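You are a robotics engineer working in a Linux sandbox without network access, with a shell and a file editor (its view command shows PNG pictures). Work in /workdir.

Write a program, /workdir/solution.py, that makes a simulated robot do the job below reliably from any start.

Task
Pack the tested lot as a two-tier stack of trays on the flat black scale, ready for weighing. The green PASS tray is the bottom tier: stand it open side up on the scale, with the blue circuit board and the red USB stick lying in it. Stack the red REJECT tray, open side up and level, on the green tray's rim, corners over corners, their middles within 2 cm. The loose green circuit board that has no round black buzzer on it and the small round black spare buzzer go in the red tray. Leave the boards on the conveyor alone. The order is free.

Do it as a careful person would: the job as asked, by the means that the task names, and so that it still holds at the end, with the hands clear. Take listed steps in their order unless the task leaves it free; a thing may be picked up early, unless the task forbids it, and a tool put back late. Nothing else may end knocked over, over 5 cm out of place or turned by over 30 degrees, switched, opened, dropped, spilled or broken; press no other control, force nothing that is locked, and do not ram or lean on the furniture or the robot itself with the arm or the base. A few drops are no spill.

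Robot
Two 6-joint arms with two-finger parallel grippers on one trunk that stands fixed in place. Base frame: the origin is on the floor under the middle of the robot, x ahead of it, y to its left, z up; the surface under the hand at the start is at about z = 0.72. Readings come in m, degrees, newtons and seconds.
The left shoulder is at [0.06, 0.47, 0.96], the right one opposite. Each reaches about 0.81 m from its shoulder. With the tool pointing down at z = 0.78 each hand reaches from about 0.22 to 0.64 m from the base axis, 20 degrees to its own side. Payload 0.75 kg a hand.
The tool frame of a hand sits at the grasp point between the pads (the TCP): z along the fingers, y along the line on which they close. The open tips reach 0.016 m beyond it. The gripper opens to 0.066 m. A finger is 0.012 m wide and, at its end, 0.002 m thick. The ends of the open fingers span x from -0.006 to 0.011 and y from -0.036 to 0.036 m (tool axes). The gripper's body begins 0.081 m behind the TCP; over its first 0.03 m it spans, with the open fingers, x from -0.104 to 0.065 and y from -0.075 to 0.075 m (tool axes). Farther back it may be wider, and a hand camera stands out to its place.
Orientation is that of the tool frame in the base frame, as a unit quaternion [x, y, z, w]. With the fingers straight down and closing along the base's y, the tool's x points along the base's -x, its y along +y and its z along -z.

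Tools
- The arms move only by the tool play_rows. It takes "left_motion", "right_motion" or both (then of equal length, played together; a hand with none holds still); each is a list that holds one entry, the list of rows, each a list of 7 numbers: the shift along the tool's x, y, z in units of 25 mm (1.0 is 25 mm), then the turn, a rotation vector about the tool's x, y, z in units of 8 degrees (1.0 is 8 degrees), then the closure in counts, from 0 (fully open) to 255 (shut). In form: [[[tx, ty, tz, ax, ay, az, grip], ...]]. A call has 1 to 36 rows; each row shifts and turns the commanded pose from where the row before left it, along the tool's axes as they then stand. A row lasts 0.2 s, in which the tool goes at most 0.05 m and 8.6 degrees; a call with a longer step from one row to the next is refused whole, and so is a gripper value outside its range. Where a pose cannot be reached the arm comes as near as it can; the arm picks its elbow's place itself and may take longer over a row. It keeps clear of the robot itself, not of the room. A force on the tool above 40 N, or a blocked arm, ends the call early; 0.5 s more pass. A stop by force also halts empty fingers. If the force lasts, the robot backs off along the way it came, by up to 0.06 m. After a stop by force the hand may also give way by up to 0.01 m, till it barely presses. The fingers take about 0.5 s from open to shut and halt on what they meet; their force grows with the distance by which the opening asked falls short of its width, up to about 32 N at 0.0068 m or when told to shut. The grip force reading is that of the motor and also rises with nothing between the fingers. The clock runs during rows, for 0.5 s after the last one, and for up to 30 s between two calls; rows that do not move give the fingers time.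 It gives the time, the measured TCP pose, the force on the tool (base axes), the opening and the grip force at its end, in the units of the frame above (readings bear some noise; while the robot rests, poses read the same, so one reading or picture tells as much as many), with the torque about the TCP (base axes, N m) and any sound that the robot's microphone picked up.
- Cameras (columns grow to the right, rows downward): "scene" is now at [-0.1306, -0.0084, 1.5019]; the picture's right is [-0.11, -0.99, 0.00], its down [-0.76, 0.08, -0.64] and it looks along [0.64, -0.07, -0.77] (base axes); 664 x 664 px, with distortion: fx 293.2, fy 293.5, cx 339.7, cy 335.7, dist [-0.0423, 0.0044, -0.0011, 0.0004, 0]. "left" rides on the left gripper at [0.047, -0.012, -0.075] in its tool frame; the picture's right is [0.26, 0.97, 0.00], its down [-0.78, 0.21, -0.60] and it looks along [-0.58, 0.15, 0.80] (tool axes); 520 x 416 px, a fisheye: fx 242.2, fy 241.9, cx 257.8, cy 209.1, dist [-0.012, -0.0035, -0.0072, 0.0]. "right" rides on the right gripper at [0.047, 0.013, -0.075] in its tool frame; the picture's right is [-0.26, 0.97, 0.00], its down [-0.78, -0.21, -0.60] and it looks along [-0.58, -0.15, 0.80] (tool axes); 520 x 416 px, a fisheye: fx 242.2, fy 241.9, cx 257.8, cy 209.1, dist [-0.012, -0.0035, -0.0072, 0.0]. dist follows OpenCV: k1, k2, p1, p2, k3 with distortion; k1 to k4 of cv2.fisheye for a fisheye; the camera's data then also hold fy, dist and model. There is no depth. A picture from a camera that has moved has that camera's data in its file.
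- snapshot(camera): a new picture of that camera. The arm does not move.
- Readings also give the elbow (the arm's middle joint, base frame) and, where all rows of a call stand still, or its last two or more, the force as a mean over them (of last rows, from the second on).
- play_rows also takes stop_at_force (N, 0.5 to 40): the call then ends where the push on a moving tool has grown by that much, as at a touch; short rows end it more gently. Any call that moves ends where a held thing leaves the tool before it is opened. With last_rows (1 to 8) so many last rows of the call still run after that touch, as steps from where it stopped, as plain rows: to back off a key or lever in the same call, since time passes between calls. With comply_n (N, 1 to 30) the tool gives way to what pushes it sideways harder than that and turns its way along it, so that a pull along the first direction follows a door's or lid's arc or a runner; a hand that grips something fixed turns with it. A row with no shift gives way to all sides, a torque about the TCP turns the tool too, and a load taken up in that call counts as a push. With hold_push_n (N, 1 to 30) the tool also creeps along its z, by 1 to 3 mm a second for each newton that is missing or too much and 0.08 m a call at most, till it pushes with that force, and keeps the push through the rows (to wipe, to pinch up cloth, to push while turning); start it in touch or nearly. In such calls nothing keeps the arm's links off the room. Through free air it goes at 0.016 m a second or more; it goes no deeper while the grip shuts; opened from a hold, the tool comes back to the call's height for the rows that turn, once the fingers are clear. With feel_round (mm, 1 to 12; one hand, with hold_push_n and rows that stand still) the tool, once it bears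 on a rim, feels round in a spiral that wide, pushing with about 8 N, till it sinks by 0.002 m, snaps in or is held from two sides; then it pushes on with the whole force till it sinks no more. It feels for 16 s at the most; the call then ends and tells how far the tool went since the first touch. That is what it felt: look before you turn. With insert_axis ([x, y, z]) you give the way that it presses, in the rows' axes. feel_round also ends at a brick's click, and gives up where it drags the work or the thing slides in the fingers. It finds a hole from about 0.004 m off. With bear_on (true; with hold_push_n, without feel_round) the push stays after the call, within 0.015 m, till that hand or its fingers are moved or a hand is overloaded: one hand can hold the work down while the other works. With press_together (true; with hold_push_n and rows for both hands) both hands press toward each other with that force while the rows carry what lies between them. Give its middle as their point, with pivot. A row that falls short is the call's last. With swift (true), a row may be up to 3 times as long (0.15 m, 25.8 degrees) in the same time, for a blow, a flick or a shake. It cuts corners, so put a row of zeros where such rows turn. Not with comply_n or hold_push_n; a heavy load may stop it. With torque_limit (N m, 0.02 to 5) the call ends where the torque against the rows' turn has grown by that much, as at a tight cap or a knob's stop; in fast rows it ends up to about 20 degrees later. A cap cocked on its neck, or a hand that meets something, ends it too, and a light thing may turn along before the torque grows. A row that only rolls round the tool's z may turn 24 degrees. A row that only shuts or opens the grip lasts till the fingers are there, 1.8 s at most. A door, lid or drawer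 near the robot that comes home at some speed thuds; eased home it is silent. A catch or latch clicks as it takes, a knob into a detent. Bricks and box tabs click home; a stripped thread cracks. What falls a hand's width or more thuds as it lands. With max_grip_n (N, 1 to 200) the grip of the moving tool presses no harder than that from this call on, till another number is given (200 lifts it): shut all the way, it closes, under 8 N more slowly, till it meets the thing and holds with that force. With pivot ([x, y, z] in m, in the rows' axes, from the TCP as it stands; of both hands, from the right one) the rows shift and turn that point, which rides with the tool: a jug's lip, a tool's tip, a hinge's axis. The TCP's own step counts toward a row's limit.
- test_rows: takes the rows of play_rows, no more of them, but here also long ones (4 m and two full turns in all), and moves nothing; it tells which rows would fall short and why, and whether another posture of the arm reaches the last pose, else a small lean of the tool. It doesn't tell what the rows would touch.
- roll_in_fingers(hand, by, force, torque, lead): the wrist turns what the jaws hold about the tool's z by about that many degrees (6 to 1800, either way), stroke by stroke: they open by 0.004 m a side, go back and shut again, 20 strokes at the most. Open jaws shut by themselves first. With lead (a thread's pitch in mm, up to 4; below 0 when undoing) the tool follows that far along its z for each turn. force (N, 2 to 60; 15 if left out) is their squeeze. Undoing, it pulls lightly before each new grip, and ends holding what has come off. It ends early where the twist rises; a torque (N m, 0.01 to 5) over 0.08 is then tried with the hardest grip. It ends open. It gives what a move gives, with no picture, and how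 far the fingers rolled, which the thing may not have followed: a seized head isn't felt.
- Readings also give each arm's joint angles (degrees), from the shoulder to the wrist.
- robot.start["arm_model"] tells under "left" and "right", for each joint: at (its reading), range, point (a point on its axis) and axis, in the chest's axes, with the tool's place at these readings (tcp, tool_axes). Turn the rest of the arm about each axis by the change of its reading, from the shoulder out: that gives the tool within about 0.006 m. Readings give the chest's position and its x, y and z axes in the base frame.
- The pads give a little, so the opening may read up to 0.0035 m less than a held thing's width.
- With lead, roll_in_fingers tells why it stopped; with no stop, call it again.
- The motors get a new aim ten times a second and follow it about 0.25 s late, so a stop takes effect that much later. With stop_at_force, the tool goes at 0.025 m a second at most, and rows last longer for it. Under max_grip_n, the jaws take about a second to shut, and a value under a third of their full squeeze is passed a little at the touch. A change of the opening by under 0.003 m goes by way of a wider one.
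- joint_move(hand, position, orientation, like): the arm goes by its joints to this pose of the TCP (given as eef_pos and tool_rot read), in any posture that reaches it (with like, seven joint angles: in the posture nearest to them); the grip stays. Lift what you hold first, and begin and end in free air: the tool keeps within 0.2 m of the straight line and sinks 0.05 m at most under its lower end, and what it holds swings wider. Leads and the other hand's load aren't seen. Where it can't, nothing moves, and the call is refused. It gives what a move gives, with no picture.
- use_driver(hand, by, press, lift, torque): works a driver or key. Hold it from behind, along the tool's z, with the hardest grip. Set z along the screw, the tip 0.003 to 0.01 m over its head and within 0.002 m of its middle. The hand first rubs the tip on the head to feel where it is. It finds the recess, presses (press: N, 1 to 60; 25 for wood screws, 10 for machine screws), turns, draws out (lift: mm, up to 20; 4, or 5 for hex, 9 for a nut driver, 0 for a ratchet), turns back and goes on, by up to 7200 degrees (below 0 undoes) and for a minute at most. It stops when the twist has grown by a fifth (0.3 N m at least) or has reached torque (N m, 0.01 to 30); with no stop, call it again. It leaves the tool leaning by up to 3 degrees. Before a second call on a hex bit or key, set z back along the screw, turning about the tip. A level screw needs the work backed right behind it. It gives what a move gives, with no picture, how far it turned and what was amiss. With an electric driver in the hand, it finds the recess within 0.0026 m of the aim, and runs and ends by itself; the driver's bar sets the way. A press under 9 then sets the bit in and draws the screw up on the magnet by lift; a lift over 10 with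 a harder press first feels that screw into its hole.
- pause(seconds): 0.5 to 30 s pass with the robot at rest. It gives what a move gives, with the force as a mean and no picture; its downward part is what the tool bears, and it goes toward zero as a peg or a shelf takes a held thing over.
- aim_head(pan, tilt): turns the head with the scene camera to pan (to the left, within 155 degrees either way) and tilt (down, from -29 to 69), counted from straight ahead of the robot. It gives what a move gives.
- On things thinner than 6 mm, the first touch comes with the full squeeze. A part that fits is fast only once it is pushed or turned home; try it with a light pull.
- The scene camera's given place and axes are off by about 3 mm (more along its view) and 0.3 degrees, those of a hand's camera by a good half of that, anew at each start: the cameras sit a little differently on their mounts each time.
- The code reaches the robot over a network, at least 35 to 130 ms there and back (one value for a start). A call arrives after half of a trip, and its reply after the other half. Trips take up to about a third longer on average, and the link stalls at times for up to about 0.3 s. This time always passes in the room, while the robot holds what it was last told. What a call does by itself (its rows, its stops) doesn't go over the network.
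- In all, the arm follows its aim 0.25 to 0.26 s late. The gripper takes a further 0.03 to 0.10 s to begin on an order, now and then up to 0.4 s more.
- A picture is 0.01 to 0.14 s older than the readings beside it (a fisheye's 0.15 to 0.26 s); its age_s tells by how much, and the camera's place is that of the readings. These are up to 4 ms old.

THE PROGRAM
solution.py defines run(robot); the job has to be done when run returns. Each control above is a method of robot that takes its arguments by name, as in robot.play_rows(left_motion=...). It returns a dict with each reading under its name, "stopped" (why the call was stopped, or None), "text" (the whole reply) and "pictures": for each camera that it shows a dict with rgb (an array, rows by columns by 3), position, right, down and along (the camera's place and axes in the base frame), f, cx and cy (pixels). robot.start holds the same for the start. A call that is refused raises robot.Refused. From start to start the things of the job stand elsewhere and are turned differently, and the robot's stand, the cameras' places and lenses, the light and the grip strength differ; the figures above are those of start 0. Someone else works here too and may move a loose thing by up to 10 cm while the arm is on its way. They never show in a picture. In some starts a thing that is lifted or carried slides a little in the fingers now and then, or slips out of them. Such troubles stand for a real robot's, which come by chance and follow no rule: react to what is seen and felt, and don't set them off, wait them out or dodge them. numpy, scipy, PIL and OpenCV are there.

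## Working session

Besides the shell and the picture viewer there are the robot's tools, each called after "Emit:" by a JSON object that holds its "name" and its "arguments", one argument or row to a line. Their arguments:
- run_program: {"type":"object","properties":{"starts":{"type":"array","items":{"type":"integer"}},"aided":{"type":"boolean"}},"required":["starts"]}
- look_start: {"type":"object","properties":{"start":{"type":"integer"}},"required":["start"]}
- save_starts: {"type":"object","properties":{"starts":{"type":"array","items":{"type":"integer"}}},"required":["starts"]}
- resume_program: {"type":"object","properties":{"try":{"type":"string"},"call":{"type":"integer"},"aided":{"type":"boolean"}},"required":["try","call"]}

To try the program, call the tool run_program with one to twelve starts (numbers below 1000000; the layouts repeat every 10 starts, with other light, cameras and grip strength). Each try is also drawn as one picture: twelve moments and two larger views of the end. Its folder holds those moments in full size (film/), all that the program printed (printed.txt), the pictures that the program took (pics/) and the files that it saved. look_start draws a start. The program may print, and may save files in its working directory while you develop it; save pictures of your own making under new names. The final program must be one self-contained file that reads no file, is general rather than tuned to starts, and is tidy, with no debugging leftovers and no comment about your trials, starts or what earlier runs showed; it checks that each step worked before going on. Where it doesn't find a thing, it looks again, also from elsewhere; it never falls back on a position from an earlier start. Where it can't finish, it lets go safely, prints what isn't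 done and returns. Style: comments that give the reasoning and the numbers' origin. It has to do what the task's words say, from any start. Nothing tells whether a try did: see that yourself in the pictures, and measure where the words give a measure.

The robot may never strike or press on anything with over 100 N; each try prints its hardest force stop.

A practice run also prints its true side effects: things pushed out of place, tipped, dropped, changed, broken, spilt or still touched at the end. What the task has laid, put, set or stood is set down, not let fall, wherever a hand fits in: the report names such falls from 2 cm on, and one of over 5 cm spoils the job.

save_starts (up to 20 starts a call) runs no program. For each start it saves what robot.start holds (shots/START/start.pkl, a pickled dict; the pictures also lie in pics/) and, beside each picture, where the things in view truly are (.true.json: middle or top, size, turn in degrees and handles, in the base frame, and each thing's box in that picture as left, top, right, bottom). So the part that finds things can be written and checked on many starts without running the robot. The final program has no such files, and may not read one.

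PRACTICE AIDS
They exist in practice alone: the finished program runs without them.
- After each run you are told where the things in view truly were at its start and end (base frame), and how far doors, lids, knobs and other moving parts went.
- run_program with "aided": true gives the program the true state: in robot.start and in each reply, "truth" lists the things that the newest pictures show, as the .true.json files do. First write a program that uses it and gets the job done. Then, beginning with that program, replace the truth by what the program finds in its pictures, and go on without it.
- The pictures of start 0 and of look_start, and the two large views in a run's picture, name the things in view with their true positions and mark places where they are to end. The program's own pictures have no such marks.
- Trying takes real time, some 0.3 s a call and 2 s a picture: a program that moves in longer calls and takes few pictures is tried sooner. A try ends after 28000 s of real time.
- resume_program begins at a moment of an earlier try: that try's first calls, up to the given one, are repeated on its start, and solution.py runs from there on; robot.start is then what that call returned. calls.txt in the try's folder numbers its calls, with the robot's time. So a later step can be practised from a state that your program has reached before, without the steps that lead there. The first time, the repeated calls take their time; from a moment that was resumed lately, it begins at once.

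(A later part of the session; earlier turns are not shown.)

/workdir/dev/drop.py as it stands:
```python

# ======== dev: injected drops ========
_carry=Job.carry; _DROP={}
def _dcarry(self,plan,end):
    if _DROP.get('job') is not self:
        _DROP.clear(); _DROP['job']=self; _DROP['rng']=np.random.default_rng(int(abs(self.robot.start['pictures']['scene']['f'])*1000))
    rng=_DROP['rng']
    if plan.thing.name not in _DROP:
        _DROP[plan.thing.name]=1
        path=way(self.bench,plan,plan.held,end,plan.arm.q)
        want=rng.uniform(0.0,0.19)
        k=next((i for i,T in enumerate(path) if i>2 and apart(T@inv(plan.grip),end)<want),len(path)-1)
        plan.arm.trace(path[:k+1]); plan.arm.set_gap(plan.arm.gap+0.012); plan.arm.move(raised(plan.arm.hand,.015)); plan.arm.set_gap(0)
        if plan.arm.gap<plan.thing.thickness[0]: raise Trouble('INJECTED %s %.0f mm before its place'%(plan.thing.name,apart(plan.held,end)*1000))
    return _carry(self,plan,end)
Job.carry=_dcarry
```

View /workdir/v/a.png

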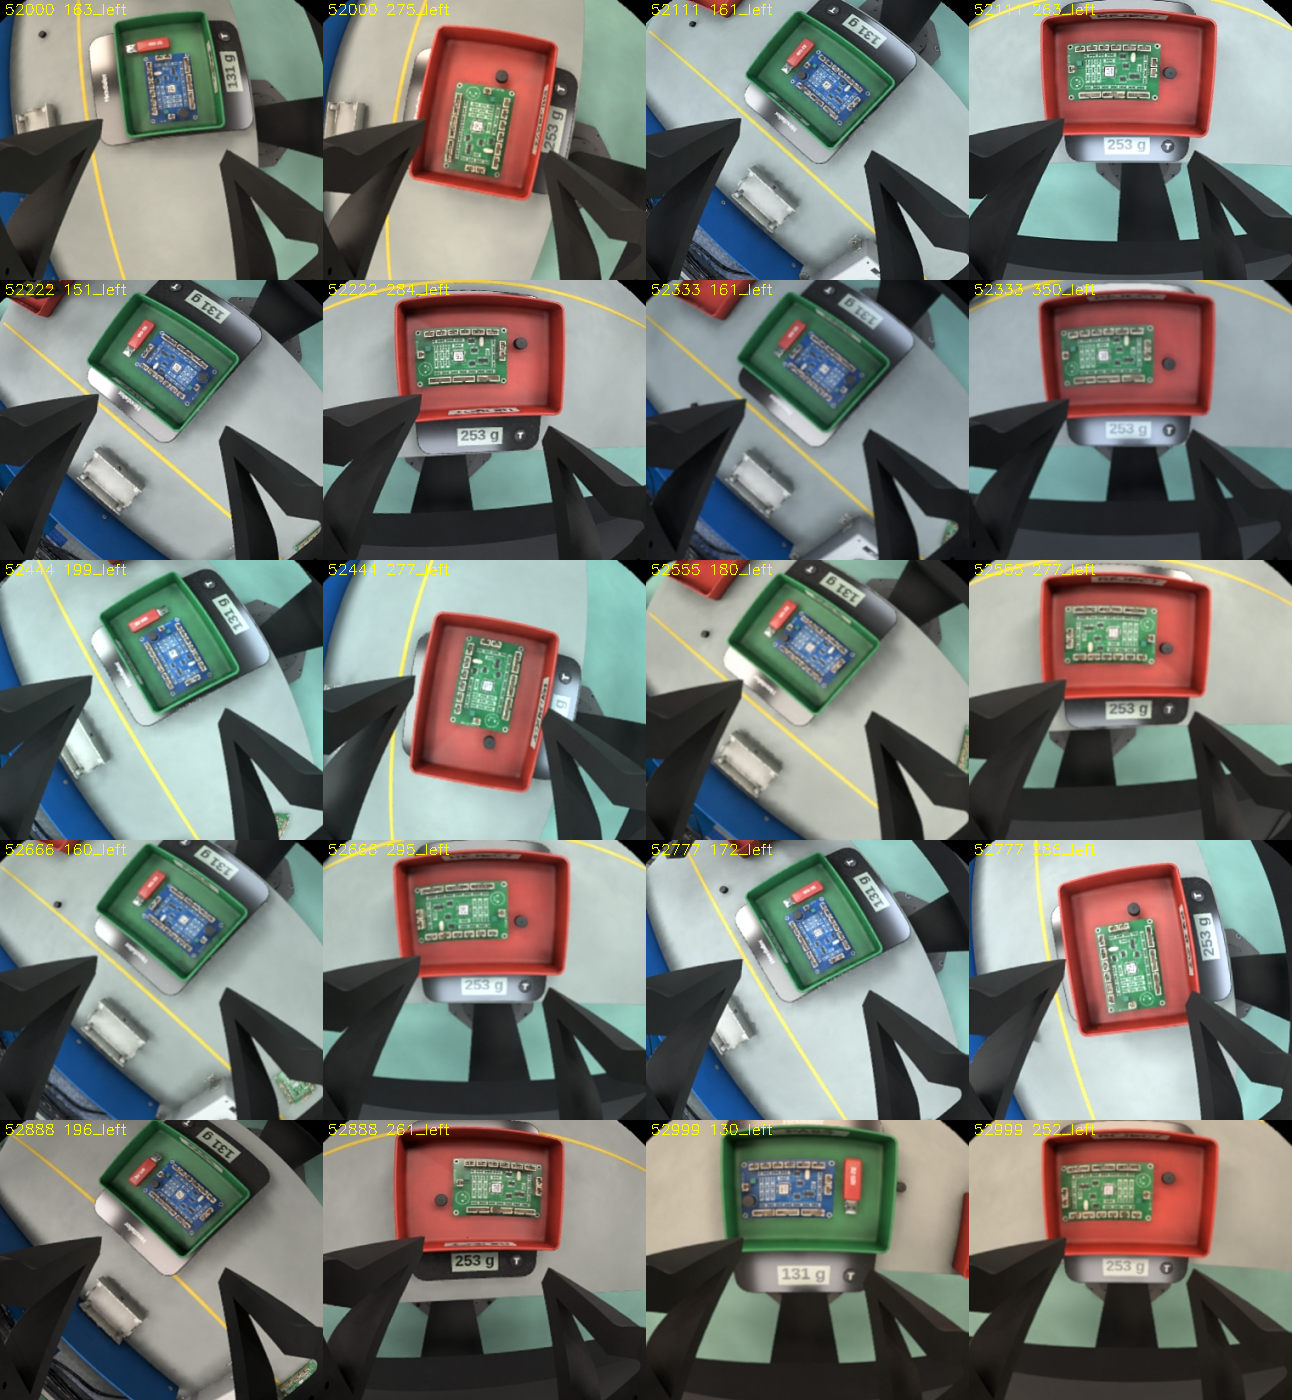

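View /workdir/runs/053_start52333/film.png

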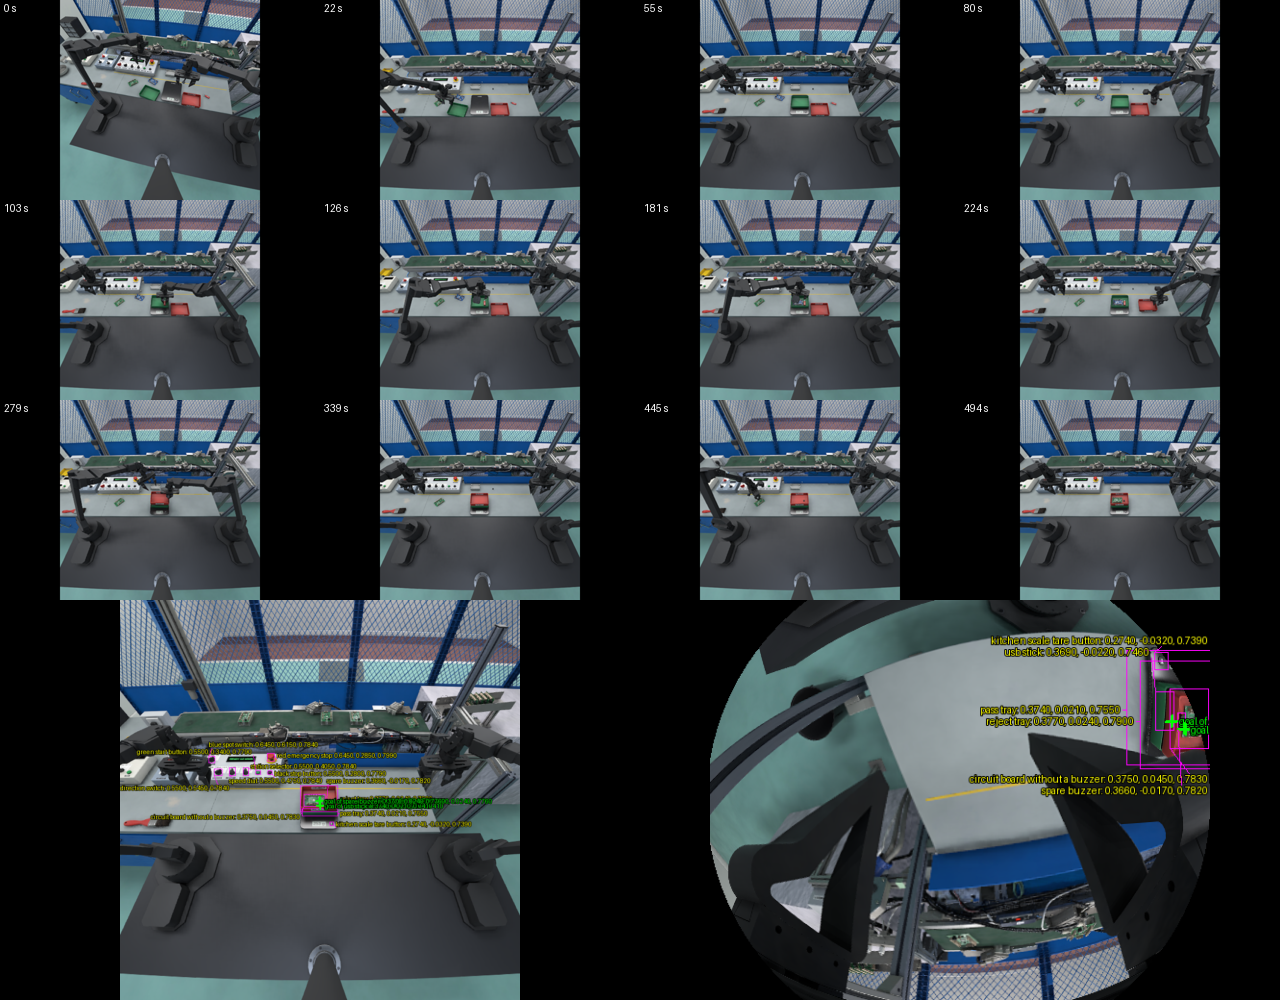

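```bash
cd /workdir && for d in runs/053_*; do echo -n "$d "; awk '{print $4}' $d/calls.txt >/dev/null; ls $d/pics/*.png | xargs -n1 basename | sed 's/.*_\(.\).*/\1/' | tr -d '\n'; echo; done; for d in runs/046_*; do echo -n "$d "; grep -c snapshot $d/calls.txt; done | tr '\n' ' '; echo; for s in 181 183 188 182 184 185; do echo "== $s"; sed -n '/picked red tray/,/STACKED/p' runs/050_start$s/log.txt | grep -E "stack off|touch|STACKED|refit green|TRUE MOVE" | cut -c1-150; done
```

```text
runs/053_start52000 lrssrrrlllsrrrrrslllllsrrllllllsrrrrrrrsllllls
runs/053_start52111 lrsslllsrrrrrslllllsrrrrrllllllsrrrrrrsllllls
runs/053_start52222 lrsslllsrrrrrsllllllsrrllllllsrrrrrrrrrrsllllls
runs/053_start52333 lrsslllsrrrrrsllllllsrrrrrllllllllllllllllllllllllllsrrrrrrrslllllls
runs/053_start52444 lrssrrrrrrrslllsrrrrrslllllsrrllllllllllsllllls
runs/053_start52555 lrssrrrsrrrsrrrrrslllllsrrllllllsrrrrrrsllllls
runs/053_start52666 lrsslllsrrrrrrrrslllllsrrllllllsrrrrrrslllslllllllls
runs/053_start52777 lrssllsllllsrrrrrslllllsrrllllllsrrrrrrrsllllls
runs/053_start52888 lrssrrrrrrslllsrrrrrslllllsrrllllllsllllls
runs/053_start52999 lrsslllsrrrrrslllllsrrllllllsrrrrrrrsllllls
runs/046_start41000 40 runs/046_start41111 52 runs/046_start41222 43 runs/046_start41333 40 runs/046_start41444 49 runs/046_start41555 43 runs/046_start41666 46 runs/046_start41777 40 runs/046_start41888 52 runs/046_start41999 40 
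== 181
[122]    stack off [ 5.1  2.2 37.6 -1.  -0.2 -1. ] true [ 5.  3. 36. -1.  0.] 2
[124]    stack off [-0.4 -0.9 15.4 -0.1  0.1  0.1] true [ 0.  0. 14.  0.  0.] 1
[126]    stack off [-1.5 -1.1  9.2 -0.   0.6  0.2] true [-1. -1.  8.  0.  0.] 1
[133] touch right over 1.8 hand-goal [ 0.2  0.4  1.9  0.3 -0.2  0.1] deficits [1.6 1.  2.6 1.3 1.9 3.8]
[134]    stack off [-0.2  0.9  2.5  0.1 -0.1  0.1] true [0. 1. 0. 0. 0.] 2
[137]   refit green tray 1.00 59 [ 0.  -0.2  0.  -0.  -0.   0.1] err [12.3  5.1  0.   0.3  0. ]
[140]    stack off [-0.3 -0.7 16.5 -0.3  0.5  0.3] true [ 0.  0. 15.  1.  0.] 1
[142]    stack off [-0.2 -1.1 10.5  0.1  0.4 -0.1] true [ 0. -1.  8.  0.  0.] 2
[149] touch right over 2.3 hand-goal [ 2.2  3.   2.6  0.5 -0.7  0.2] deficits [0.3 1.1 2.3 1.  2.5 4.3]
[150]    stack off [ 1.6  2.9  3.2  0.4 -0.6  0.6] true [1. 2. 0. 1. 0.] 3
[153]   refit green tray 1.00 57 [0.8 1.4 0.  0.  0.  0.1] err [12.1  5.5  0.   0.4  0. ]
[156]    stack off [-0.6 -1.6 17.2  0.1  0.4 -0.2] true [-1. -1. 15.  0.  0.] 2
[158]    stack off [-0.3 -1.7  9.6  0.1  0.1 -0.1] true [ 0. -1.  7.  0.  0.] 2
[164] touch right over 1.4 hand-goal [-0.2 -1.5  1.9 -0.5  0.2  0.1] deficits [-0.9  1.  -1.3  0.5  2.3]
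[165]    stack off [-1.5 -3.6  1.3 -0.4  0.3  0.2] true [-1. -3.  0.  1.  0.] 1
[168]   refit green tray 1.00 61 [ 0.  0.  0. -0. -0. -0.] err [12.1  5.6  0.   0.4  0. ]
[171]    stack off [ 0.5 -0.7 17.7 -0.2 -0.   0.1] true [ 0.  0. 16.  0.  0.] 2
[173]    stack off [ 0.7 -0.3 14.   0.1 -0.  -0.1] true [ 1.  0. 12.  0.  0.] 2
[180] touch right over 0.2 hand-goal [ 1.6  1.6  0.5  0.7 -0.4 -0.2] deficits [ 0.2 -0.2 -0.3 -1.1  0.3  2.2]
[181]    stack off [ 1.4  1.4  1.1  0.2 -0.2  0. ] true [ 0.  0.  0. -1.  0.] 1
[186]    stack off [ 1.3  1.5 -0.5 -0.2 -0.   0. ] true [ 0.  0.  0. -1.  0.] 0
[186] STACKED [ 1.5 -1.3 35.   0.   0. ] true [ 0.  0. 35. -1.] tilt 0
== 183
[120]    stack off [ 2.   2.6 32.8  0.8 -0.2 -0.3] true [ 4.  3. 32.  0.  0.] 1
[122]    stack off [ 0.1  2.1 17.   0.3 -0.  -0.1] true [ 1.  2. 17.  0.  0.] 0
[124]    stack off [ 0.4  0.6 10.3 -0.1 -0.2  0.1] true [ 1.  1. 11.  0.  0.] 1
[132] touch right over -1.3 hand-goal [ 1.7  2.  -1.5  0.6 -0.4 -0.3] deficits [ 1.   0.3  0.3 -0.4 -0.7  0.7  2.7]
[133]    stack off [ 2.4  2.2 -0.4  0.4 -0.3 -0.1] true [3. 2. 0. 0. 0.] 0
[136]   refit green tray 1.00 58 [ 0.3  0.2  0.  -0.   0.   0. ] err [ 4.2 -1.3  0.   0.1  0. ]
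[139]    stack off [-0.5 -3.4 14.4 -0.4  0.1 -0.2] true [ 1. -3. 15.  0.  0.] 0
[141]    stack off [-0.2 -1.7 10.3  0.2 -0.  -0.2] true [ 1. -1. 11.  0.  0.] 0
[150] touch right over -1.3 hand-goal [-0.2  1.2 -1.   0.2  0.2  0.1] deficits [1.2 0.6 0.9 1.6 0.9 0.8 2.7 4.7]
[151]    stack off [-1.3  0.2 -0.3  0.2  0.2  0.3] true [0. 1. 0. 0. 0.] 0
[156]    stack off [-0.7  0.5 -1.2  0.1 -1.5  0.2] true [0. 1. 0. 0. 0.] 0
[156] STACKED [ 0.5  0.7 35.   0.2  0. ] true [ 1.   0.1 35.   0. ] tilt 0
== 188
[159]    stack off [ 3.4  5.4 32.4 -0.6  0.5 -1.3] true [ 2.  6. 33. -1.  0.] 0
[161]    stack off [-0.8 -2.4 16.3  0.  -0.2  0.1] true [-2. -2. 15.  1.  0.] 1
[163]    stack off [-1.3 -3.5  9.6 -0.4  0.3 -0.2] true [-2. -3.  9.  0.  0.] 1
[171] touch right over 0.2 hand-goal [ 3.2  7.3  0.3  1.8 -0.8 -0.1] deficits [-0.9  1.1  1.8  1.6  1.8  3.9  5.1]
[172] TRUE MOVE pass tray [2. 3. 0.] tilt 0
[172] TRUE MOVE circuit board [2. 4. 0.] tilt 0
[172] TRUE MOVE usb stick [2. 3. 0.] tilt 0
[172]    stack off [ 2.7  8.1  2.5  1.7 -0.8  0.3] true [0. 5. 0. 1. 0.] 2
[175]   refit green tray 1.00 56 [ 2.4  3.1 -0.  -0.   0.  -0.3] err [ 4.4  6.9 -0.  -0.7  0. ]
[178]    stack off [ 1.5 -0.8 18.2  0.1 -0.2 -0.2] true [ 1. -1. 18.  0.  0.] 1
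[180]    stack off [-2.5 -1.9 10.6  0.1  0.3  0.3] true [-3. -2. 10.  0.  0.] 1
[188] touch right over -0.2 hand-goal [ 1.   0.8 -0.1  0.2 -0.4 -0. ] deficits [-1.3  0.9  0.2  0.8  1.4  3.   5.1]
[189]    stack off [-0.2 -0.9  0.2 -0.  -0.3 -0.2] true [-1. -1.  0.  0.  0.] 1
[194]    stack off [-0.6 -0.3 -1.  -0.2  0.1 -0.1] true [-1. -1.  0.  0.  0.] 0
[194] STACKED [-0.3  0.5 35.  -0.   0. ] true [-1.  1. 35.  0.] tilt 0
== 182
[125]    stack off [ 2.6  0.2 34.5 -1.6  0.4  0.1] true [ 2.  0. 34.  1.  0.] 1
[127]    stack off [ 1.9  1.6 19.9  0.3 -0.3  0.4] true [ 1.  1. 18.  1.  0.] 1
[129]    stack off [ 0.9 -0.7 12.3 -0.6  0.5 -0.8] true [ 0. -1. 11.  0.  0.] 1
[135] touch right over 2.1 hand-goal [ 0.7  0.5  2.2  0.3 -0.2 -0.2] deficits [-1.7  1.1  1.   2.   3.8]
[136]    stack off [ 0.3  0.7  2.2 -0.   0.1 -0. ] true [0. 1. 0. 0. 0.] 1
[142]    stack off [ 0.5  1.2 -0.5 -0.2  0.   0. ] true [0. 1. 0. 0. 0.] 0
[142] STACKED [ 1.2 -0.5 35.   0.   0. ] true [-1.  0. 35.  0.] tilt 0
== 184
[189]    stack off [-1.1 -4.  36.9 -1.4  0.   1.8] true [-1. -4. 34.  2.  0.] 3
[191]    stack off [ 1.3 -0.2 16.1  0.4  0.4 -0.4] true [ 2. -1. 13.  0.  0.] 3
[193]    stack off [ 1.3 -0.1 11.8  0.2 -0.2  0. ] true [ 1. -1. 10.  0.  0.] 3
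[200] touch right over 0.5 hand-goal [ 1.8  1.9  2.2  0.3 -0.5  0. ] deficits [-1.7  0.5  1.8  1.6  3.5  4.2]
[201]    stack off [ 2.5  1.7  2.2  0.3 -0.4 -0.1] true [3. 1. 2. 0. 0.] 1
[206]    stack off [ 2.2  1.7 -1.1 -0.1  0.3 -0. ] true [2. 1. 0. 0. 0.] 0
[206] STACKED [ 1.6 -2.2 35.  -0.   0. ] true [-1.  2. 35.  0.] tilt 0
== 185
[124]    stack off [ 3.9  8.8 38.2 -0.1  0.8 -0.1] true [ 4.  9. 38.  0.  0.] 1
[126]    stack off [ 0.2  0.3 16.4 -0.1 -0.1  0.1] true [ 0.  1. 16.  0.  0.] 1
[128]    stack off [ 0.2 -0.3 11.4 -0.2  0.1  0.1] true [ 0.  0. 10.  0.  0.] 1
[136] touch right over 1.2 hand-goal [ 2.7 -0.2  1.2  0.1 -0.6 -0.1] deficits [-2.5  1.2  2.7  3.3  4.   5.5  7.7]
[137]    stack off [ 2.5 -0.2  1.2 -0.  -0.4  0. ] true [ 2. -1.  0.  0.  0.] 1
[143]    stack off [ 2.7  0.2 -0.6  0.   0.  -0.1] true [2. 0. 0. 0. 0.] 0
[143] STACKED [-0.2  2.7 35.  -0.1  0. ] true [ 0. -2. 35.  0.] tilt 0
```

```bash
cd /workdir && ls -la && cmp solution.py dev/final_v5.py && echo same && wc -l solution.py && ls src dev && cat mk.sh
```

```text
total 196
drwxr-xr-x  21 agent agent  4096 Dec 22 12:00 .
drwxr-xr-x  22 root  root   4096 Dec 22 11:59 ..
drwxr-xr-x   2 agent agent  4096 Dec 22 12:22 __pycache__
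drwxr-xr-x   2 agent agent  4096 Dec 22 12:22 dev
-rwxr-xr-x   1 agent agent   209 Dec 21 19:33 mk.sh
drwxr-xr-x   2 agent agent  4096 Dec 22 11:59 pics
drwxr-xr-x 273 agent agent 12288 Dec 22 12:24 runs
drwxr-xr-x  26 agent agent  4096 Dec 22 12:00 shots
-rw-r--r--   1 agent agent 92777 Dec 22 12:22 solution.py
drwxr-xr-x   2 agent agent  4096 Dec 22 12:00 src
drwxr-xr-x   2 agent agent  4096 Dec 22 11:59 src_old1
drwxr-xr-x   2 agent agent  4096 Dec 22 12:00 src_old10
drwxr-xr-x   2 agent agent  4096 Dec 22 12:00 src_old11
drwxr-xr-x   2 agent agent  4096 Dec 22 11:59 src_old2
drwxr-xr-x   2 agent agent  4096 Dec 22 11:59 src_old3
drwxr-xr-x   2 agent agent  4096 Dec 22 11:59 src_old4
drwxr-xr-x   2 agent agent  4096 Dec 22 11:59 src_old5
drwxr-xr-x   2 agent agent  4096 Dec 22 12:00 src_old6
drwxr-xr-x   2 agent agent  4096 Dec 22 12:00 src_old7
drwxr-xr-x   2 agent agent  4096 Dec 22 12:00 src_old8
drwxr-xr-x   2 agent agent  4096 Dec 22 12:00 src_old9
drwxr-xr-x   3 agent agent  4096 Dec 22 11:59 start0
-rw-r--r--   1 agent agent   648 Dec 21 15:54 tools_show.py
drwxr-xr-x   2 agent agent  4096 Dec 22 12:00 v
same
1787 solution.py
dev:
a1.py
a2.py
a3.py
a4.py
a5.py
a6.py
a7.py
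b1.py
b2.py
b3.py
b4.py
b5.py
b6.py
b7.py
b8.py
b9.py
base.py
buz.py
buz2.py
bz.py
c1.py
c2.py
c3.py
c5.py
c6.py
cases.py
crop.py
ctx.sh
d1.py
d2.py
drop.py
e1.py
e2.py
e3.py
e4.py
e5.py
e50.py
e6.py
e7.py
e8.py
e9.py
e90.py
e91.py
e92.py
ed.py
final_v1.py
final_v2.py
final_v3.py
final_v4.py
final_v5.py
fx1.py
fx2.py
fx3.py
geo.py
h.py
k1.py
l.sh
lib.py
mc.py
mc2.py
pick.py
piv.pkl
piv.py
proof.py
r1.py
reg.py
reg2.py
reg3.py
reg4.py
reg5.py
reg6.py
reg7.pkl
reg7.py
s.sh
sc.pkl
sc.py
sheet.py
t1.py
t1236.py
t2.py
t3.py
t4.py
t5.py
t6.py
t7.py
t8.py
t9.py
t93.py
v5.py
v6.py

src:
p1_geometry.py
p2_things.py
p3_vision.py
p4_arm.py
p5_bench.py
p6_plan.py
p7_job.py
#!/bin/sh
cd /workdir
case "$1" in dev) cat src/p*.py dev/h.py > solution.py;; drop) cat src/p*.py dev/h.py dev/drop.py > solution.py;; *) cat src/p*.py > solution.py;; esac; python3 -m py_compile solution.py
```

```bash
cd /workdir && cat src/p7_job.py
```

```text
# ---------------------------------------------------------------- the job

# Out of the scene camera's view of the bench and of the other arm's way, inside the guard at the right.
PARKED = {"left": pose((0.30, 0.44, 0.99), down(np.pi)), "right": pose((0.30, -0.37, 0.99), down(np.pi))}
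TRAVEL_Z = 0.87  # the finger tips clear the stack, which ends at 0.808 m, by 45 mm
TRIES = 6        # for one thing; the whole job may meet four times as many troubles


class Job:
    def __init__(self, robot):
        self.robot, self.bench = robot, Bench()
        self.arms = [Arm(robot, "left"), Arm(robot, "right")]
        self.gain = white_balance(robot.start["pictures"]["scene"])
        self.plan = None  # of the step in hand
        self.load = None  # the same, while the fingers hold its thing
        self.failed = []  # for each trouble so far, the plan of its step or None

    def other(self, arm):
        return self.arms[arm is self.arms[0]]

    def travel(self, arm, goal):
        """Take the empty hand to goal: up, across over everything on the bench, and down."""
        if arm.hand[2, 3] < TRAVEL_Z - 10 * MM:
            arm.move(arm.within_reach(raised(arm.hand, TRAVEL_Z - arm.hand[2, 3])))
        arm.grip = 0
        if goal[2, 3] < TRAVEL_Z:
            arm.swing(arm.within_reach(raised(goal, TRAVEL_Z - goal[2, 3])))
            arm.move(goal)
        else:
            arm.swing(goal)

    def park(self, arm):
        if np.abs(minus(arm.hand, PARKED[arm.side])[:3]).max() > 30 * MM:
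            self.travel(arm, PARKED[arm.side])

    def survey(self):
        for arm in self.arms:
            self.park(arm)
        self.bench.survey(View(self.robot.snapshot(camera="scene")["pictures"]["scene"], self.gain))

    def seek(self, thing):
        """Look for a thing with the hands' cameras: where it last was, then all over the bench.
        The places lie closer together than the 0.26 m that one look searches."""
        bench = self.bench
        aims = [] if thing.pose is None else [thing.pose[:3, 3]]
        for aim in aims + [np.array([x, y, TABLE]) for y in (-0.12, 0.12, -0.33, 0.34) for x in (0.36, 0.5)]:
            arm = self.arms[bool(aim[1] < 0)]
            self.park(self.other(arm))
            eyes = [aim + (-back, 0, 0.25) for back in (0.02, 0.08, 0.14)]
            with contextlib.suppress(Trouble):  # then it looks from where it is
                self.travel(arm, vantage(bench, arm, eyes, aim, aim + box((-0.1, -0.12, 0), (0.1, 0.12, 0))))
            fit = bench.sight(arm.view(), thing, aim)
            if fit is not None and fit.share > 0.7:  # it may be anywhere, so the match has to be good
                break
        else:
            thing.put(None)
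            thing.astray = False
            raise Trouble("the %s is nowhere to be seen" % thing.name)
        T = fit.pose if thing.aslant else levelled(fit.pose, bench.floor(thing, arm.hand[:3, 3], fit.pose[:3, 3]))
        thing.put(thing.turned_like(T, thing.pose))
        home = bench.homes.get(thing)
        if thing in bench.parts and home.pose is not None and home.covers(T[:3, 3]):
            with contextlib.suppress(Trouble):  # if it does not lie in there well, it is picked up again
                self.check(arm, home, arm.hand, thing)
        self.park(arm)

    def give_up_on(self, thing, why):
        if thing in self.bench.parts:
            self.bench.misses.append((thing, thing.pose))
        raise Trouble(why)

    def look(self, arm, thing, view=None):
        if not self.bench.see(arm, thing, view or arm.view()):
            self.give_up_on(thing, "the %s is not where it was seen" % thing.name)

    def choose(self, thing):
        self.plan = make_plan(self.bench, self.arms, thing, self.failed)
        if self.plan is None:
            self.give_up_on(thing, "no arm can take the %s to the %s" % (thing.name, self.bench.homes[thing].name))
        return self.plan

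    def check(self, arm, tray, like, *more):
        """Look into a tray, with the hand turned much as in the pose like, so that the correction
        it gives holds there. From 0.2 m right above, all four walls show between the fingers."""
        middle = apply(tray.pose, (0, 0, 20 * MM))
        near = arm.chain.shoulder - middle
        near *= (1, 1, 0) / np.linalg.norm(near[:2])
        eyes = [middle + near * shift + (0, 0, 0.2) for shift in (0, 0.03, 0.06)]
        rim = apply(raised(tray.pose, tray.size[2]), tray.rim[0])
        self.travel(arm, vantage(self.bench, arm, eyes, middle, rim, like=like))
        self.contents(arm, tray, *more)

    def contents(self, arm, tray, *more):
        """See that the tray stands where it should, with all that it should hold so far, and more."""
        view = arm.view()
        self.look(arm, tray, view)
        if tray.astray:
            return
        for thing in self.bench.parts:
            if (thing in more or thing.holder is tray) and not self.bench.lies_in(arm, thing, view):
                raise Trouble("the %s does not lie in the %s" % (thing.name, tray.name))

    def approach(self, thing):
        """Close in on a thing till two looks in a row show it at one place, the last from just
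        over it: someone may move it while the hand is on its way. Gives the plan that fits there."""
        bench, used = self.bench, None
        plan = self.choose(thing)
        for _ in range(TRIES):
            arm, planned = plan.arm, thing.pose
            if used not in (None, arm):
                self.park(used)
            if isinstance(thing, Tray):
                self.check(arm, thing, thing.pose @ plan.grip)
            else:
                if used is not arm:
                    self.check(arm, plan.home, plan.target @ plan.grip)
                self.travel(arm, raised(thing.pose @ plan.grip, LOOK_HEIGHT))
                self.look(arm, thing)
            used = arm
            room, goal = bench.room(thing), thing.pose @ plan.grip
            # A plan seeks 15 mm of room, so it holds for a thing that lies that far from where it was thought.
            if (apart(thing.pose, planned) > 15 * MM or plan.opening not in thing.openings
                    or awkwardness(arm, goal, plan.opening, room, LOOK_HEIGHT)[1] is None
                    or not way(bench, plan, thing.pose, plan.target, None)):
                plan = self.choose(thing)
                continue
            if isinstance(thing, Tray):
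                self.travel(arm, raised(goal, 70 * MM))
            # The last look is from as low as the wide open fingers can go: the lower, the less an
            # error in the hand's tilt matters.
            stops = [raised(goal, z * MM) for z in (35, 50, 70)]
            arm.move(next((T for T in stops if room.clearance(arm.balls(T, arm.q, FULL_GAP)) > 6 * MM), stops[-1]))
            T = bench.refit(arm.view(), thing, thing.pose)
            if T is not None and apart(T, thing.pose) < 14 * MM:
                thing.put(T if tilt_of(thing.pose) > 1 * DEG else levelled(T))
                return plan
        raise Trouble("the %s does not lie still" % thing.name)

    def straddle(self, plan):
        """With the open finger tips down, see that the buzzer stands between the pads' middles, and
        aim anew till it does. They are 12 mm wide (given), and their edges would squeeze it out."""
        arm, thing, aim = plan.arm, plan.thing, np.zeros(3)
        for _ in range(TRIES):
            view, middle = arm.view(), levelled(plan.held)
            aim[:2] -= 0.5 * (middle - thing.pose)[:2, 3]  # half of the arm's own miss, as a part of it is chance
            T = self.bench.refit(view, thing, middle)
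            if T is None:
                break
            # It is too small for a picture to tell its distance well, but the touch has told that.
            off, sight = (T - middle)[:3, 3], (T - view.place)[:3, 3]
            off -= sight * off[2] / sight[2]
            thing.put(pose(off) @ middle)
            if (np.abs(off @ arm.hand[:3, :2]) < (2.5 * MM, 5 * MM)).all():
                return
            goal = pose(aim) @ thing.pose @ plan.grip
            arm.move(raised(goal, 30 * MM))
            arm.touch_down(goal, 14 * MM)
        raise Trouble("the fingers do not get round the buzzer")

    def pick(self, thing):
        """Grip a thing. The parts are so flat that the finger tips first feel for what they lie on."""
        plan = self.approach(thing)
        arm, goal = plan.arm, thing.pose @ plan.grip
        arm.set_gap(plan.opening)
        if isinstance(thing, Tray):
            arm.move(raised(goal, 26 * MM))  # the tips are just over the rim
            arm.move(goal, 8 * MM, free=False)
        else:
            arm.touch_down(goal, 14 * MM, beyond=not thing.aslant)  # what leans would give way unfelt
        if arm.hand[2, 3] - goal[2, 3] > 16 * MM:  # more than the hand's height can be wrong
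            raise Trouble("the fingers came down on top of the %s" % thing.name)
        if isinstance(thing, Buzzer):
            self.straddle(plan)
        self.load = plan
        arm.set_gap(0, thing.squeeze)
        if not thing.thickness[0] < arm.gap < thing.thickness[1]:
            self.load = None
            raise Trouble("the fingers missed the %s" % thing.name)
        plan.grip = inv(thing.pose) @ arm.hand
        return plan

    def carry(self, plan, end):
        """Take what is held to over the pose end."""
        path = way(self.bench, plan, plan.held, end, plan.arm.q)
        if path is None:
            raise Trouble("there is no way to carry the %s" % plan.thing.name)
        plan.arm.trace(path)
        if plan.arm.gap < plan.thing.thickness[0]:
            raise Trouble("the %s slipped out" % plan.thing.name)

    def release(self, arm):
        """Open by 4 mm a side, which keeps the fingers off the walls, and rise over a tray's 35 mm."""
        self.load = None
        arm.set_gap(arm.gap + 8 * MM)
        arm.move(raised(arm.hand, 45 * MM), 10 * MM)

    def lay(self, thing):
        """Put a thing on the scale or in its tray. A part is checked there at once; the green tray
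        is checked by the next survey, which sees it together with the scale."""
        bench, plan = self.bench, self.pick(thing)
        arm, home = plan.arm, plan.home
        self.carry(plan, plan.target)

        # One picture shows how the thing now sits in the fingers, and the tray under it.
        view = arm.view()
        held = bench.refit(view, thing, plan.held)
        if held is not None:
            plan.grip = inv(held) @ arm.hand
        if home is not bench.scale:
            view.blockers.append((plan.held, Solid(thing.corners, 8 * MM)))
            T = bench.refit(view, home, home.pose)
            if T is None:  # the tray has been moved; all of it shows from higher up
                arm.move(raised(arm.hand, 60 * MM))
                self.look(arm, home)
                self.carry(plan, plan.target)
            else:
                home.put(levelled(T, home.pose[2, 3]), home.holder)

        # Line up over the rim, and go down in stages: each one trims the arm's lag for the next.
        goal = plan.target @ plan.grip
        arm.move(raised(goal, arm.hand[2, 3] - goal[2, 3] - 5 * MM))
        arm.move(raised(goal, 24 * MM), 12 * MM)
        if arm.touch_down(goal, 12 * MM) > 16 * MM:
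            raise Trouble("something is in the way of the %s" % thing.name)
        thing.put(plan.target)
        thing.astray = False
        self.release(arm)

        if home is not bench.scale:
            twist = arm.twist
            self.check(arm, home, plan.target @ plan.grip, thing)
            # The check takes the tray for level, so a top tier that has tipped shows as a jump in
            # the hand's correction. With one side down in the green tray it would lean by 11 degrees.
            if home is bench.red and tilt_of(pose(R=arm.twist @ twist.T)) > 4 * DEG:
                home.lose()
                raise Trouble("the red tray has tipped")

    def post(self, plan, watcher):
        """A pose from which the free hand's camera looks down on both rims, clear of the other hand.
        An outline is fitted best from inside its walls, so the first choice is 8 mm inside the near one."""
        arm, green, final = plan.arm, plan.home, plan.target @ plan.grip
        middle, side = green.pose[:3, 3], np.sign(watcher.chain.shoulder[1])
        rims = np.vstack([apply(raised(green.pose, z), green.rim[0]) for z in (35 * MM, 100 * MM)])
        beside = np.vstack([arm.balls(raised(final, z), arm.q, 20 * MM)[:-4] for z in (0, 30 * MM, 60 * MM)])
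        eyes = [middle + (0, side * y, z) for y in (0.072, 0.12) for z in (0.28, 0.24)]
        return vantage(self.bench, watcher, eyes, middle + (0, 0, 50 * MM), rims, beside=beside)

    def watch(self, plan, watcher):
        """The watching camera's view, without the hand that holds the red tray."""
        arm, view = plan.arm, watcher.view()
        body = Solid(box((-0.104, -0.075, -0.25), (0.065, 0.075, -0.081)), 8 * MM)  # the gripper's (given)
        view.blockers += [(arm.hand, solid) for solid in finger_solids(arm.gap, 10 * MM) + [body]]
        return view

    def offset(self, plan, watcher, guess):
        """How far the watching camera sees the red tray from its place; this corrects the grip too.
        That camera has not moved since it saw the green tray, so its own error cancels. The height
        matters here, so three walls or more have to fit."""
        T = self.bench.refit(self.watch(plan, watcher), plan.thing, guess, least=0.85)
        if T is None:
            raise Trouble("the red tray is not to be seen over the green one")
        plan.grip = inv(T) @ plan.arm.hand
        return minus(T, plan.target)

    def lift_off(self, plan, watcher):
        """Lift the red tray off again, and see whether it has dragged the green one along. Held 30 mm
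        off towards a corner it shows two walls of that, which are enough as their height is known."""
        arm, green = plan.arm, plan.home
        arm.move(raised(arm.hand, 20 * MM), 8 * MM)
        arm.move(pose((-30 * MM, 30 * MM * np.sign(arm.chain.shoulder[1]), 0)) @ arm.hand, 12 * MM)
        view = self.watch(plan, watcher)
        view.blockers.append((plan.held, Solid(plan.thing.corners, 6 * MM)))
        T = self.bench.refit(view, green, green.pose, SCENE_SIGMA)
        if T is None:
            raise Trouble("the green tray is not to be seen under the red one")
        green.put(levelled(T, green.pose[2, 3]), green.holder)
        arm.move(raised(plan.target, 20 * MM) @ plan.grip, 12 * MM)

    def stack(self):
        """Set the red tray on the green one's rim, guided by the free hand's camera."""
        bench = self.bench
        green, red, plan = bench.green, bench.red, self.pick(bench.red)
        arm, watcher = plan.arm, self.other(plan.arm)
        if apart(plan.held, green.pose) < 0.14:  # it hides the green tray, so it is taken aside first
            self.carry(plan, pose((0, 0.2 * np.sign(arm.chain.shoulder[1]), 0)) @ plan.target)
            red.put(levelled(plan.held, TABLE))
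        self.travel(watcher, self.post(plan, watcher))
        surveyed = green.pose
        self.contents(watcher, green)
        if apart(green.pose, surveyed) > TILTED_ERROR:
            green.put(green.pose)
            raise Trouble("the green tray has been moved on the scale")
        self.carry(plan, plan.target)

        self.offset(plan, watcher, plan.held)
        # The tray stands if two opposite walls of 3 mm bear it. So it is set down, and lifted and
        # aimed anew, till one pair is met within 1.8 mm and the other is about met too.
        aim = np.zeros(6)
        for tries_left in reversed(range(7)):
            for height in (17 * MM, 11 * MM):
                arm.move(raised(plus(plan.target, aim), height) @ plan.grip, 12 * MM)
                self.offset(plan, watcher, plan.held)
            arm.touch_down(plus(plan.target, aim) @ plan.grip, 8 * MM, 2 * MM)
            off = self.offset(plan, watcher, plan.held)
            walls = np.abs(off[:3] @ green.pose[:3, :2]) + abs(off[5]) * green.size[1::-1] / 4
            if not tries_left or (off[2] < 2.5 * MM and walls.min() < 1.8 * MM and walls.max() < 3.5 * MM):
                break
            aim[:2] -= 0.5 * np.clip(off[:2], -3 * MM, 3 * MM)  # half, as a part of the miss is chance
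            self.lift_off(plan, watcher)

        # It counts as stacked only once it is seen to stand by itself, well within the task's 20 mm.
        red.lose(plan.target)
        self.release(arm)
        self.park(arm)
        off = self.offset(plan, watcher, plan.target)
        red.put(plus(plan.target, off))
        if np.abs(off[:3]).max() > 8 * MM or abs(off[5]) > 5 * DEG or tilt_of(red.pose) > 2.5 * DEG:
            raise Trouble("the red tray does not stand squarely on the green one")
        red.put(levelled(red.pose, plan.target[2, 3]), green)
        red.astray = False

    def recover(self):
        """Set down what is still held, where it came from or else where it is, and free the hands."""
        plan = self.load
        if plan is not None:
            arm, thing = plan.arm, plan.thing
            if arm.gap > thing.thickness[0]:
                self.park(self.other(arm))
                with contextlib.suppress(Trouble):
                    if apart(plan.held, thing.pose) > 10 * MM:
                        self.carry(plan, thing.pose)
                goal = levelled(plan.held, TABLE) @ plan.grip
                with contextlib.suppress(Trouble):
                    arm.touch_down(goal, max(arm.hand[2, 3] - goal[2, 3] - 10 * MM, 0), 4 * MM)
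            thing.lose(levelled(plan.held, self.bench.floor_under(thing, plan.held[:3, 3])))
            self.load = None
        for arm in self.arms:
            if arm.grip == 255:
                self.release(arm)

    def bring(self, thing):
        """One step of the job."""
        for needed in (self.bench.homes[thing], thing):
            if needed.pose is None or needed.astray:
                self.seek(needed)
        if thing not in self.bench.todo():
            return  # it was found lying in its tray
        if thing is self.bench.red:
            self.stack()
        else:
            self.lay(thing)

    def work(self):
        """Do step after step till a survey, with both hands parked, leaves nothing that can be done."""
        self.robot.aim_head(pan=0, tilt=55)  # the middle of the bench, from the head
        for arm in self.arms:
            arm.resync()
        tries = collections.Counter()
        while len(self.failed) < 4 * TRIES:
            self.plan = None
            try:
                self.recover()
                self.survey()
                ready = [t for t in self.bench.todo() if tries[t] < TRIES and self.bench.ready(t)]
                if not ready:
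                    return
                # After two tries at a thing the others go first; they may be what hides it.
                thing = min(ready, key=lambda t: tries[t] // 2)
                tries[thing] += 1
                self.bring(thing)
            except Trouble as trouble:
                print("Trying again, as %s." % trouble)
                self.failed.append(self.plan)
        with contextlib.suppress(Trouble):
            self.recover()
            self.survey()


def run(robot):
    job = Job(robot)
    job.work()
    for thing in job.bench.todo():
        where = "on" if isinstance(thing, Tray) else "in"
        print("Not done: putting the %s %s the %s." % (thing.name, where, job.bench.homes[thing].name))
```

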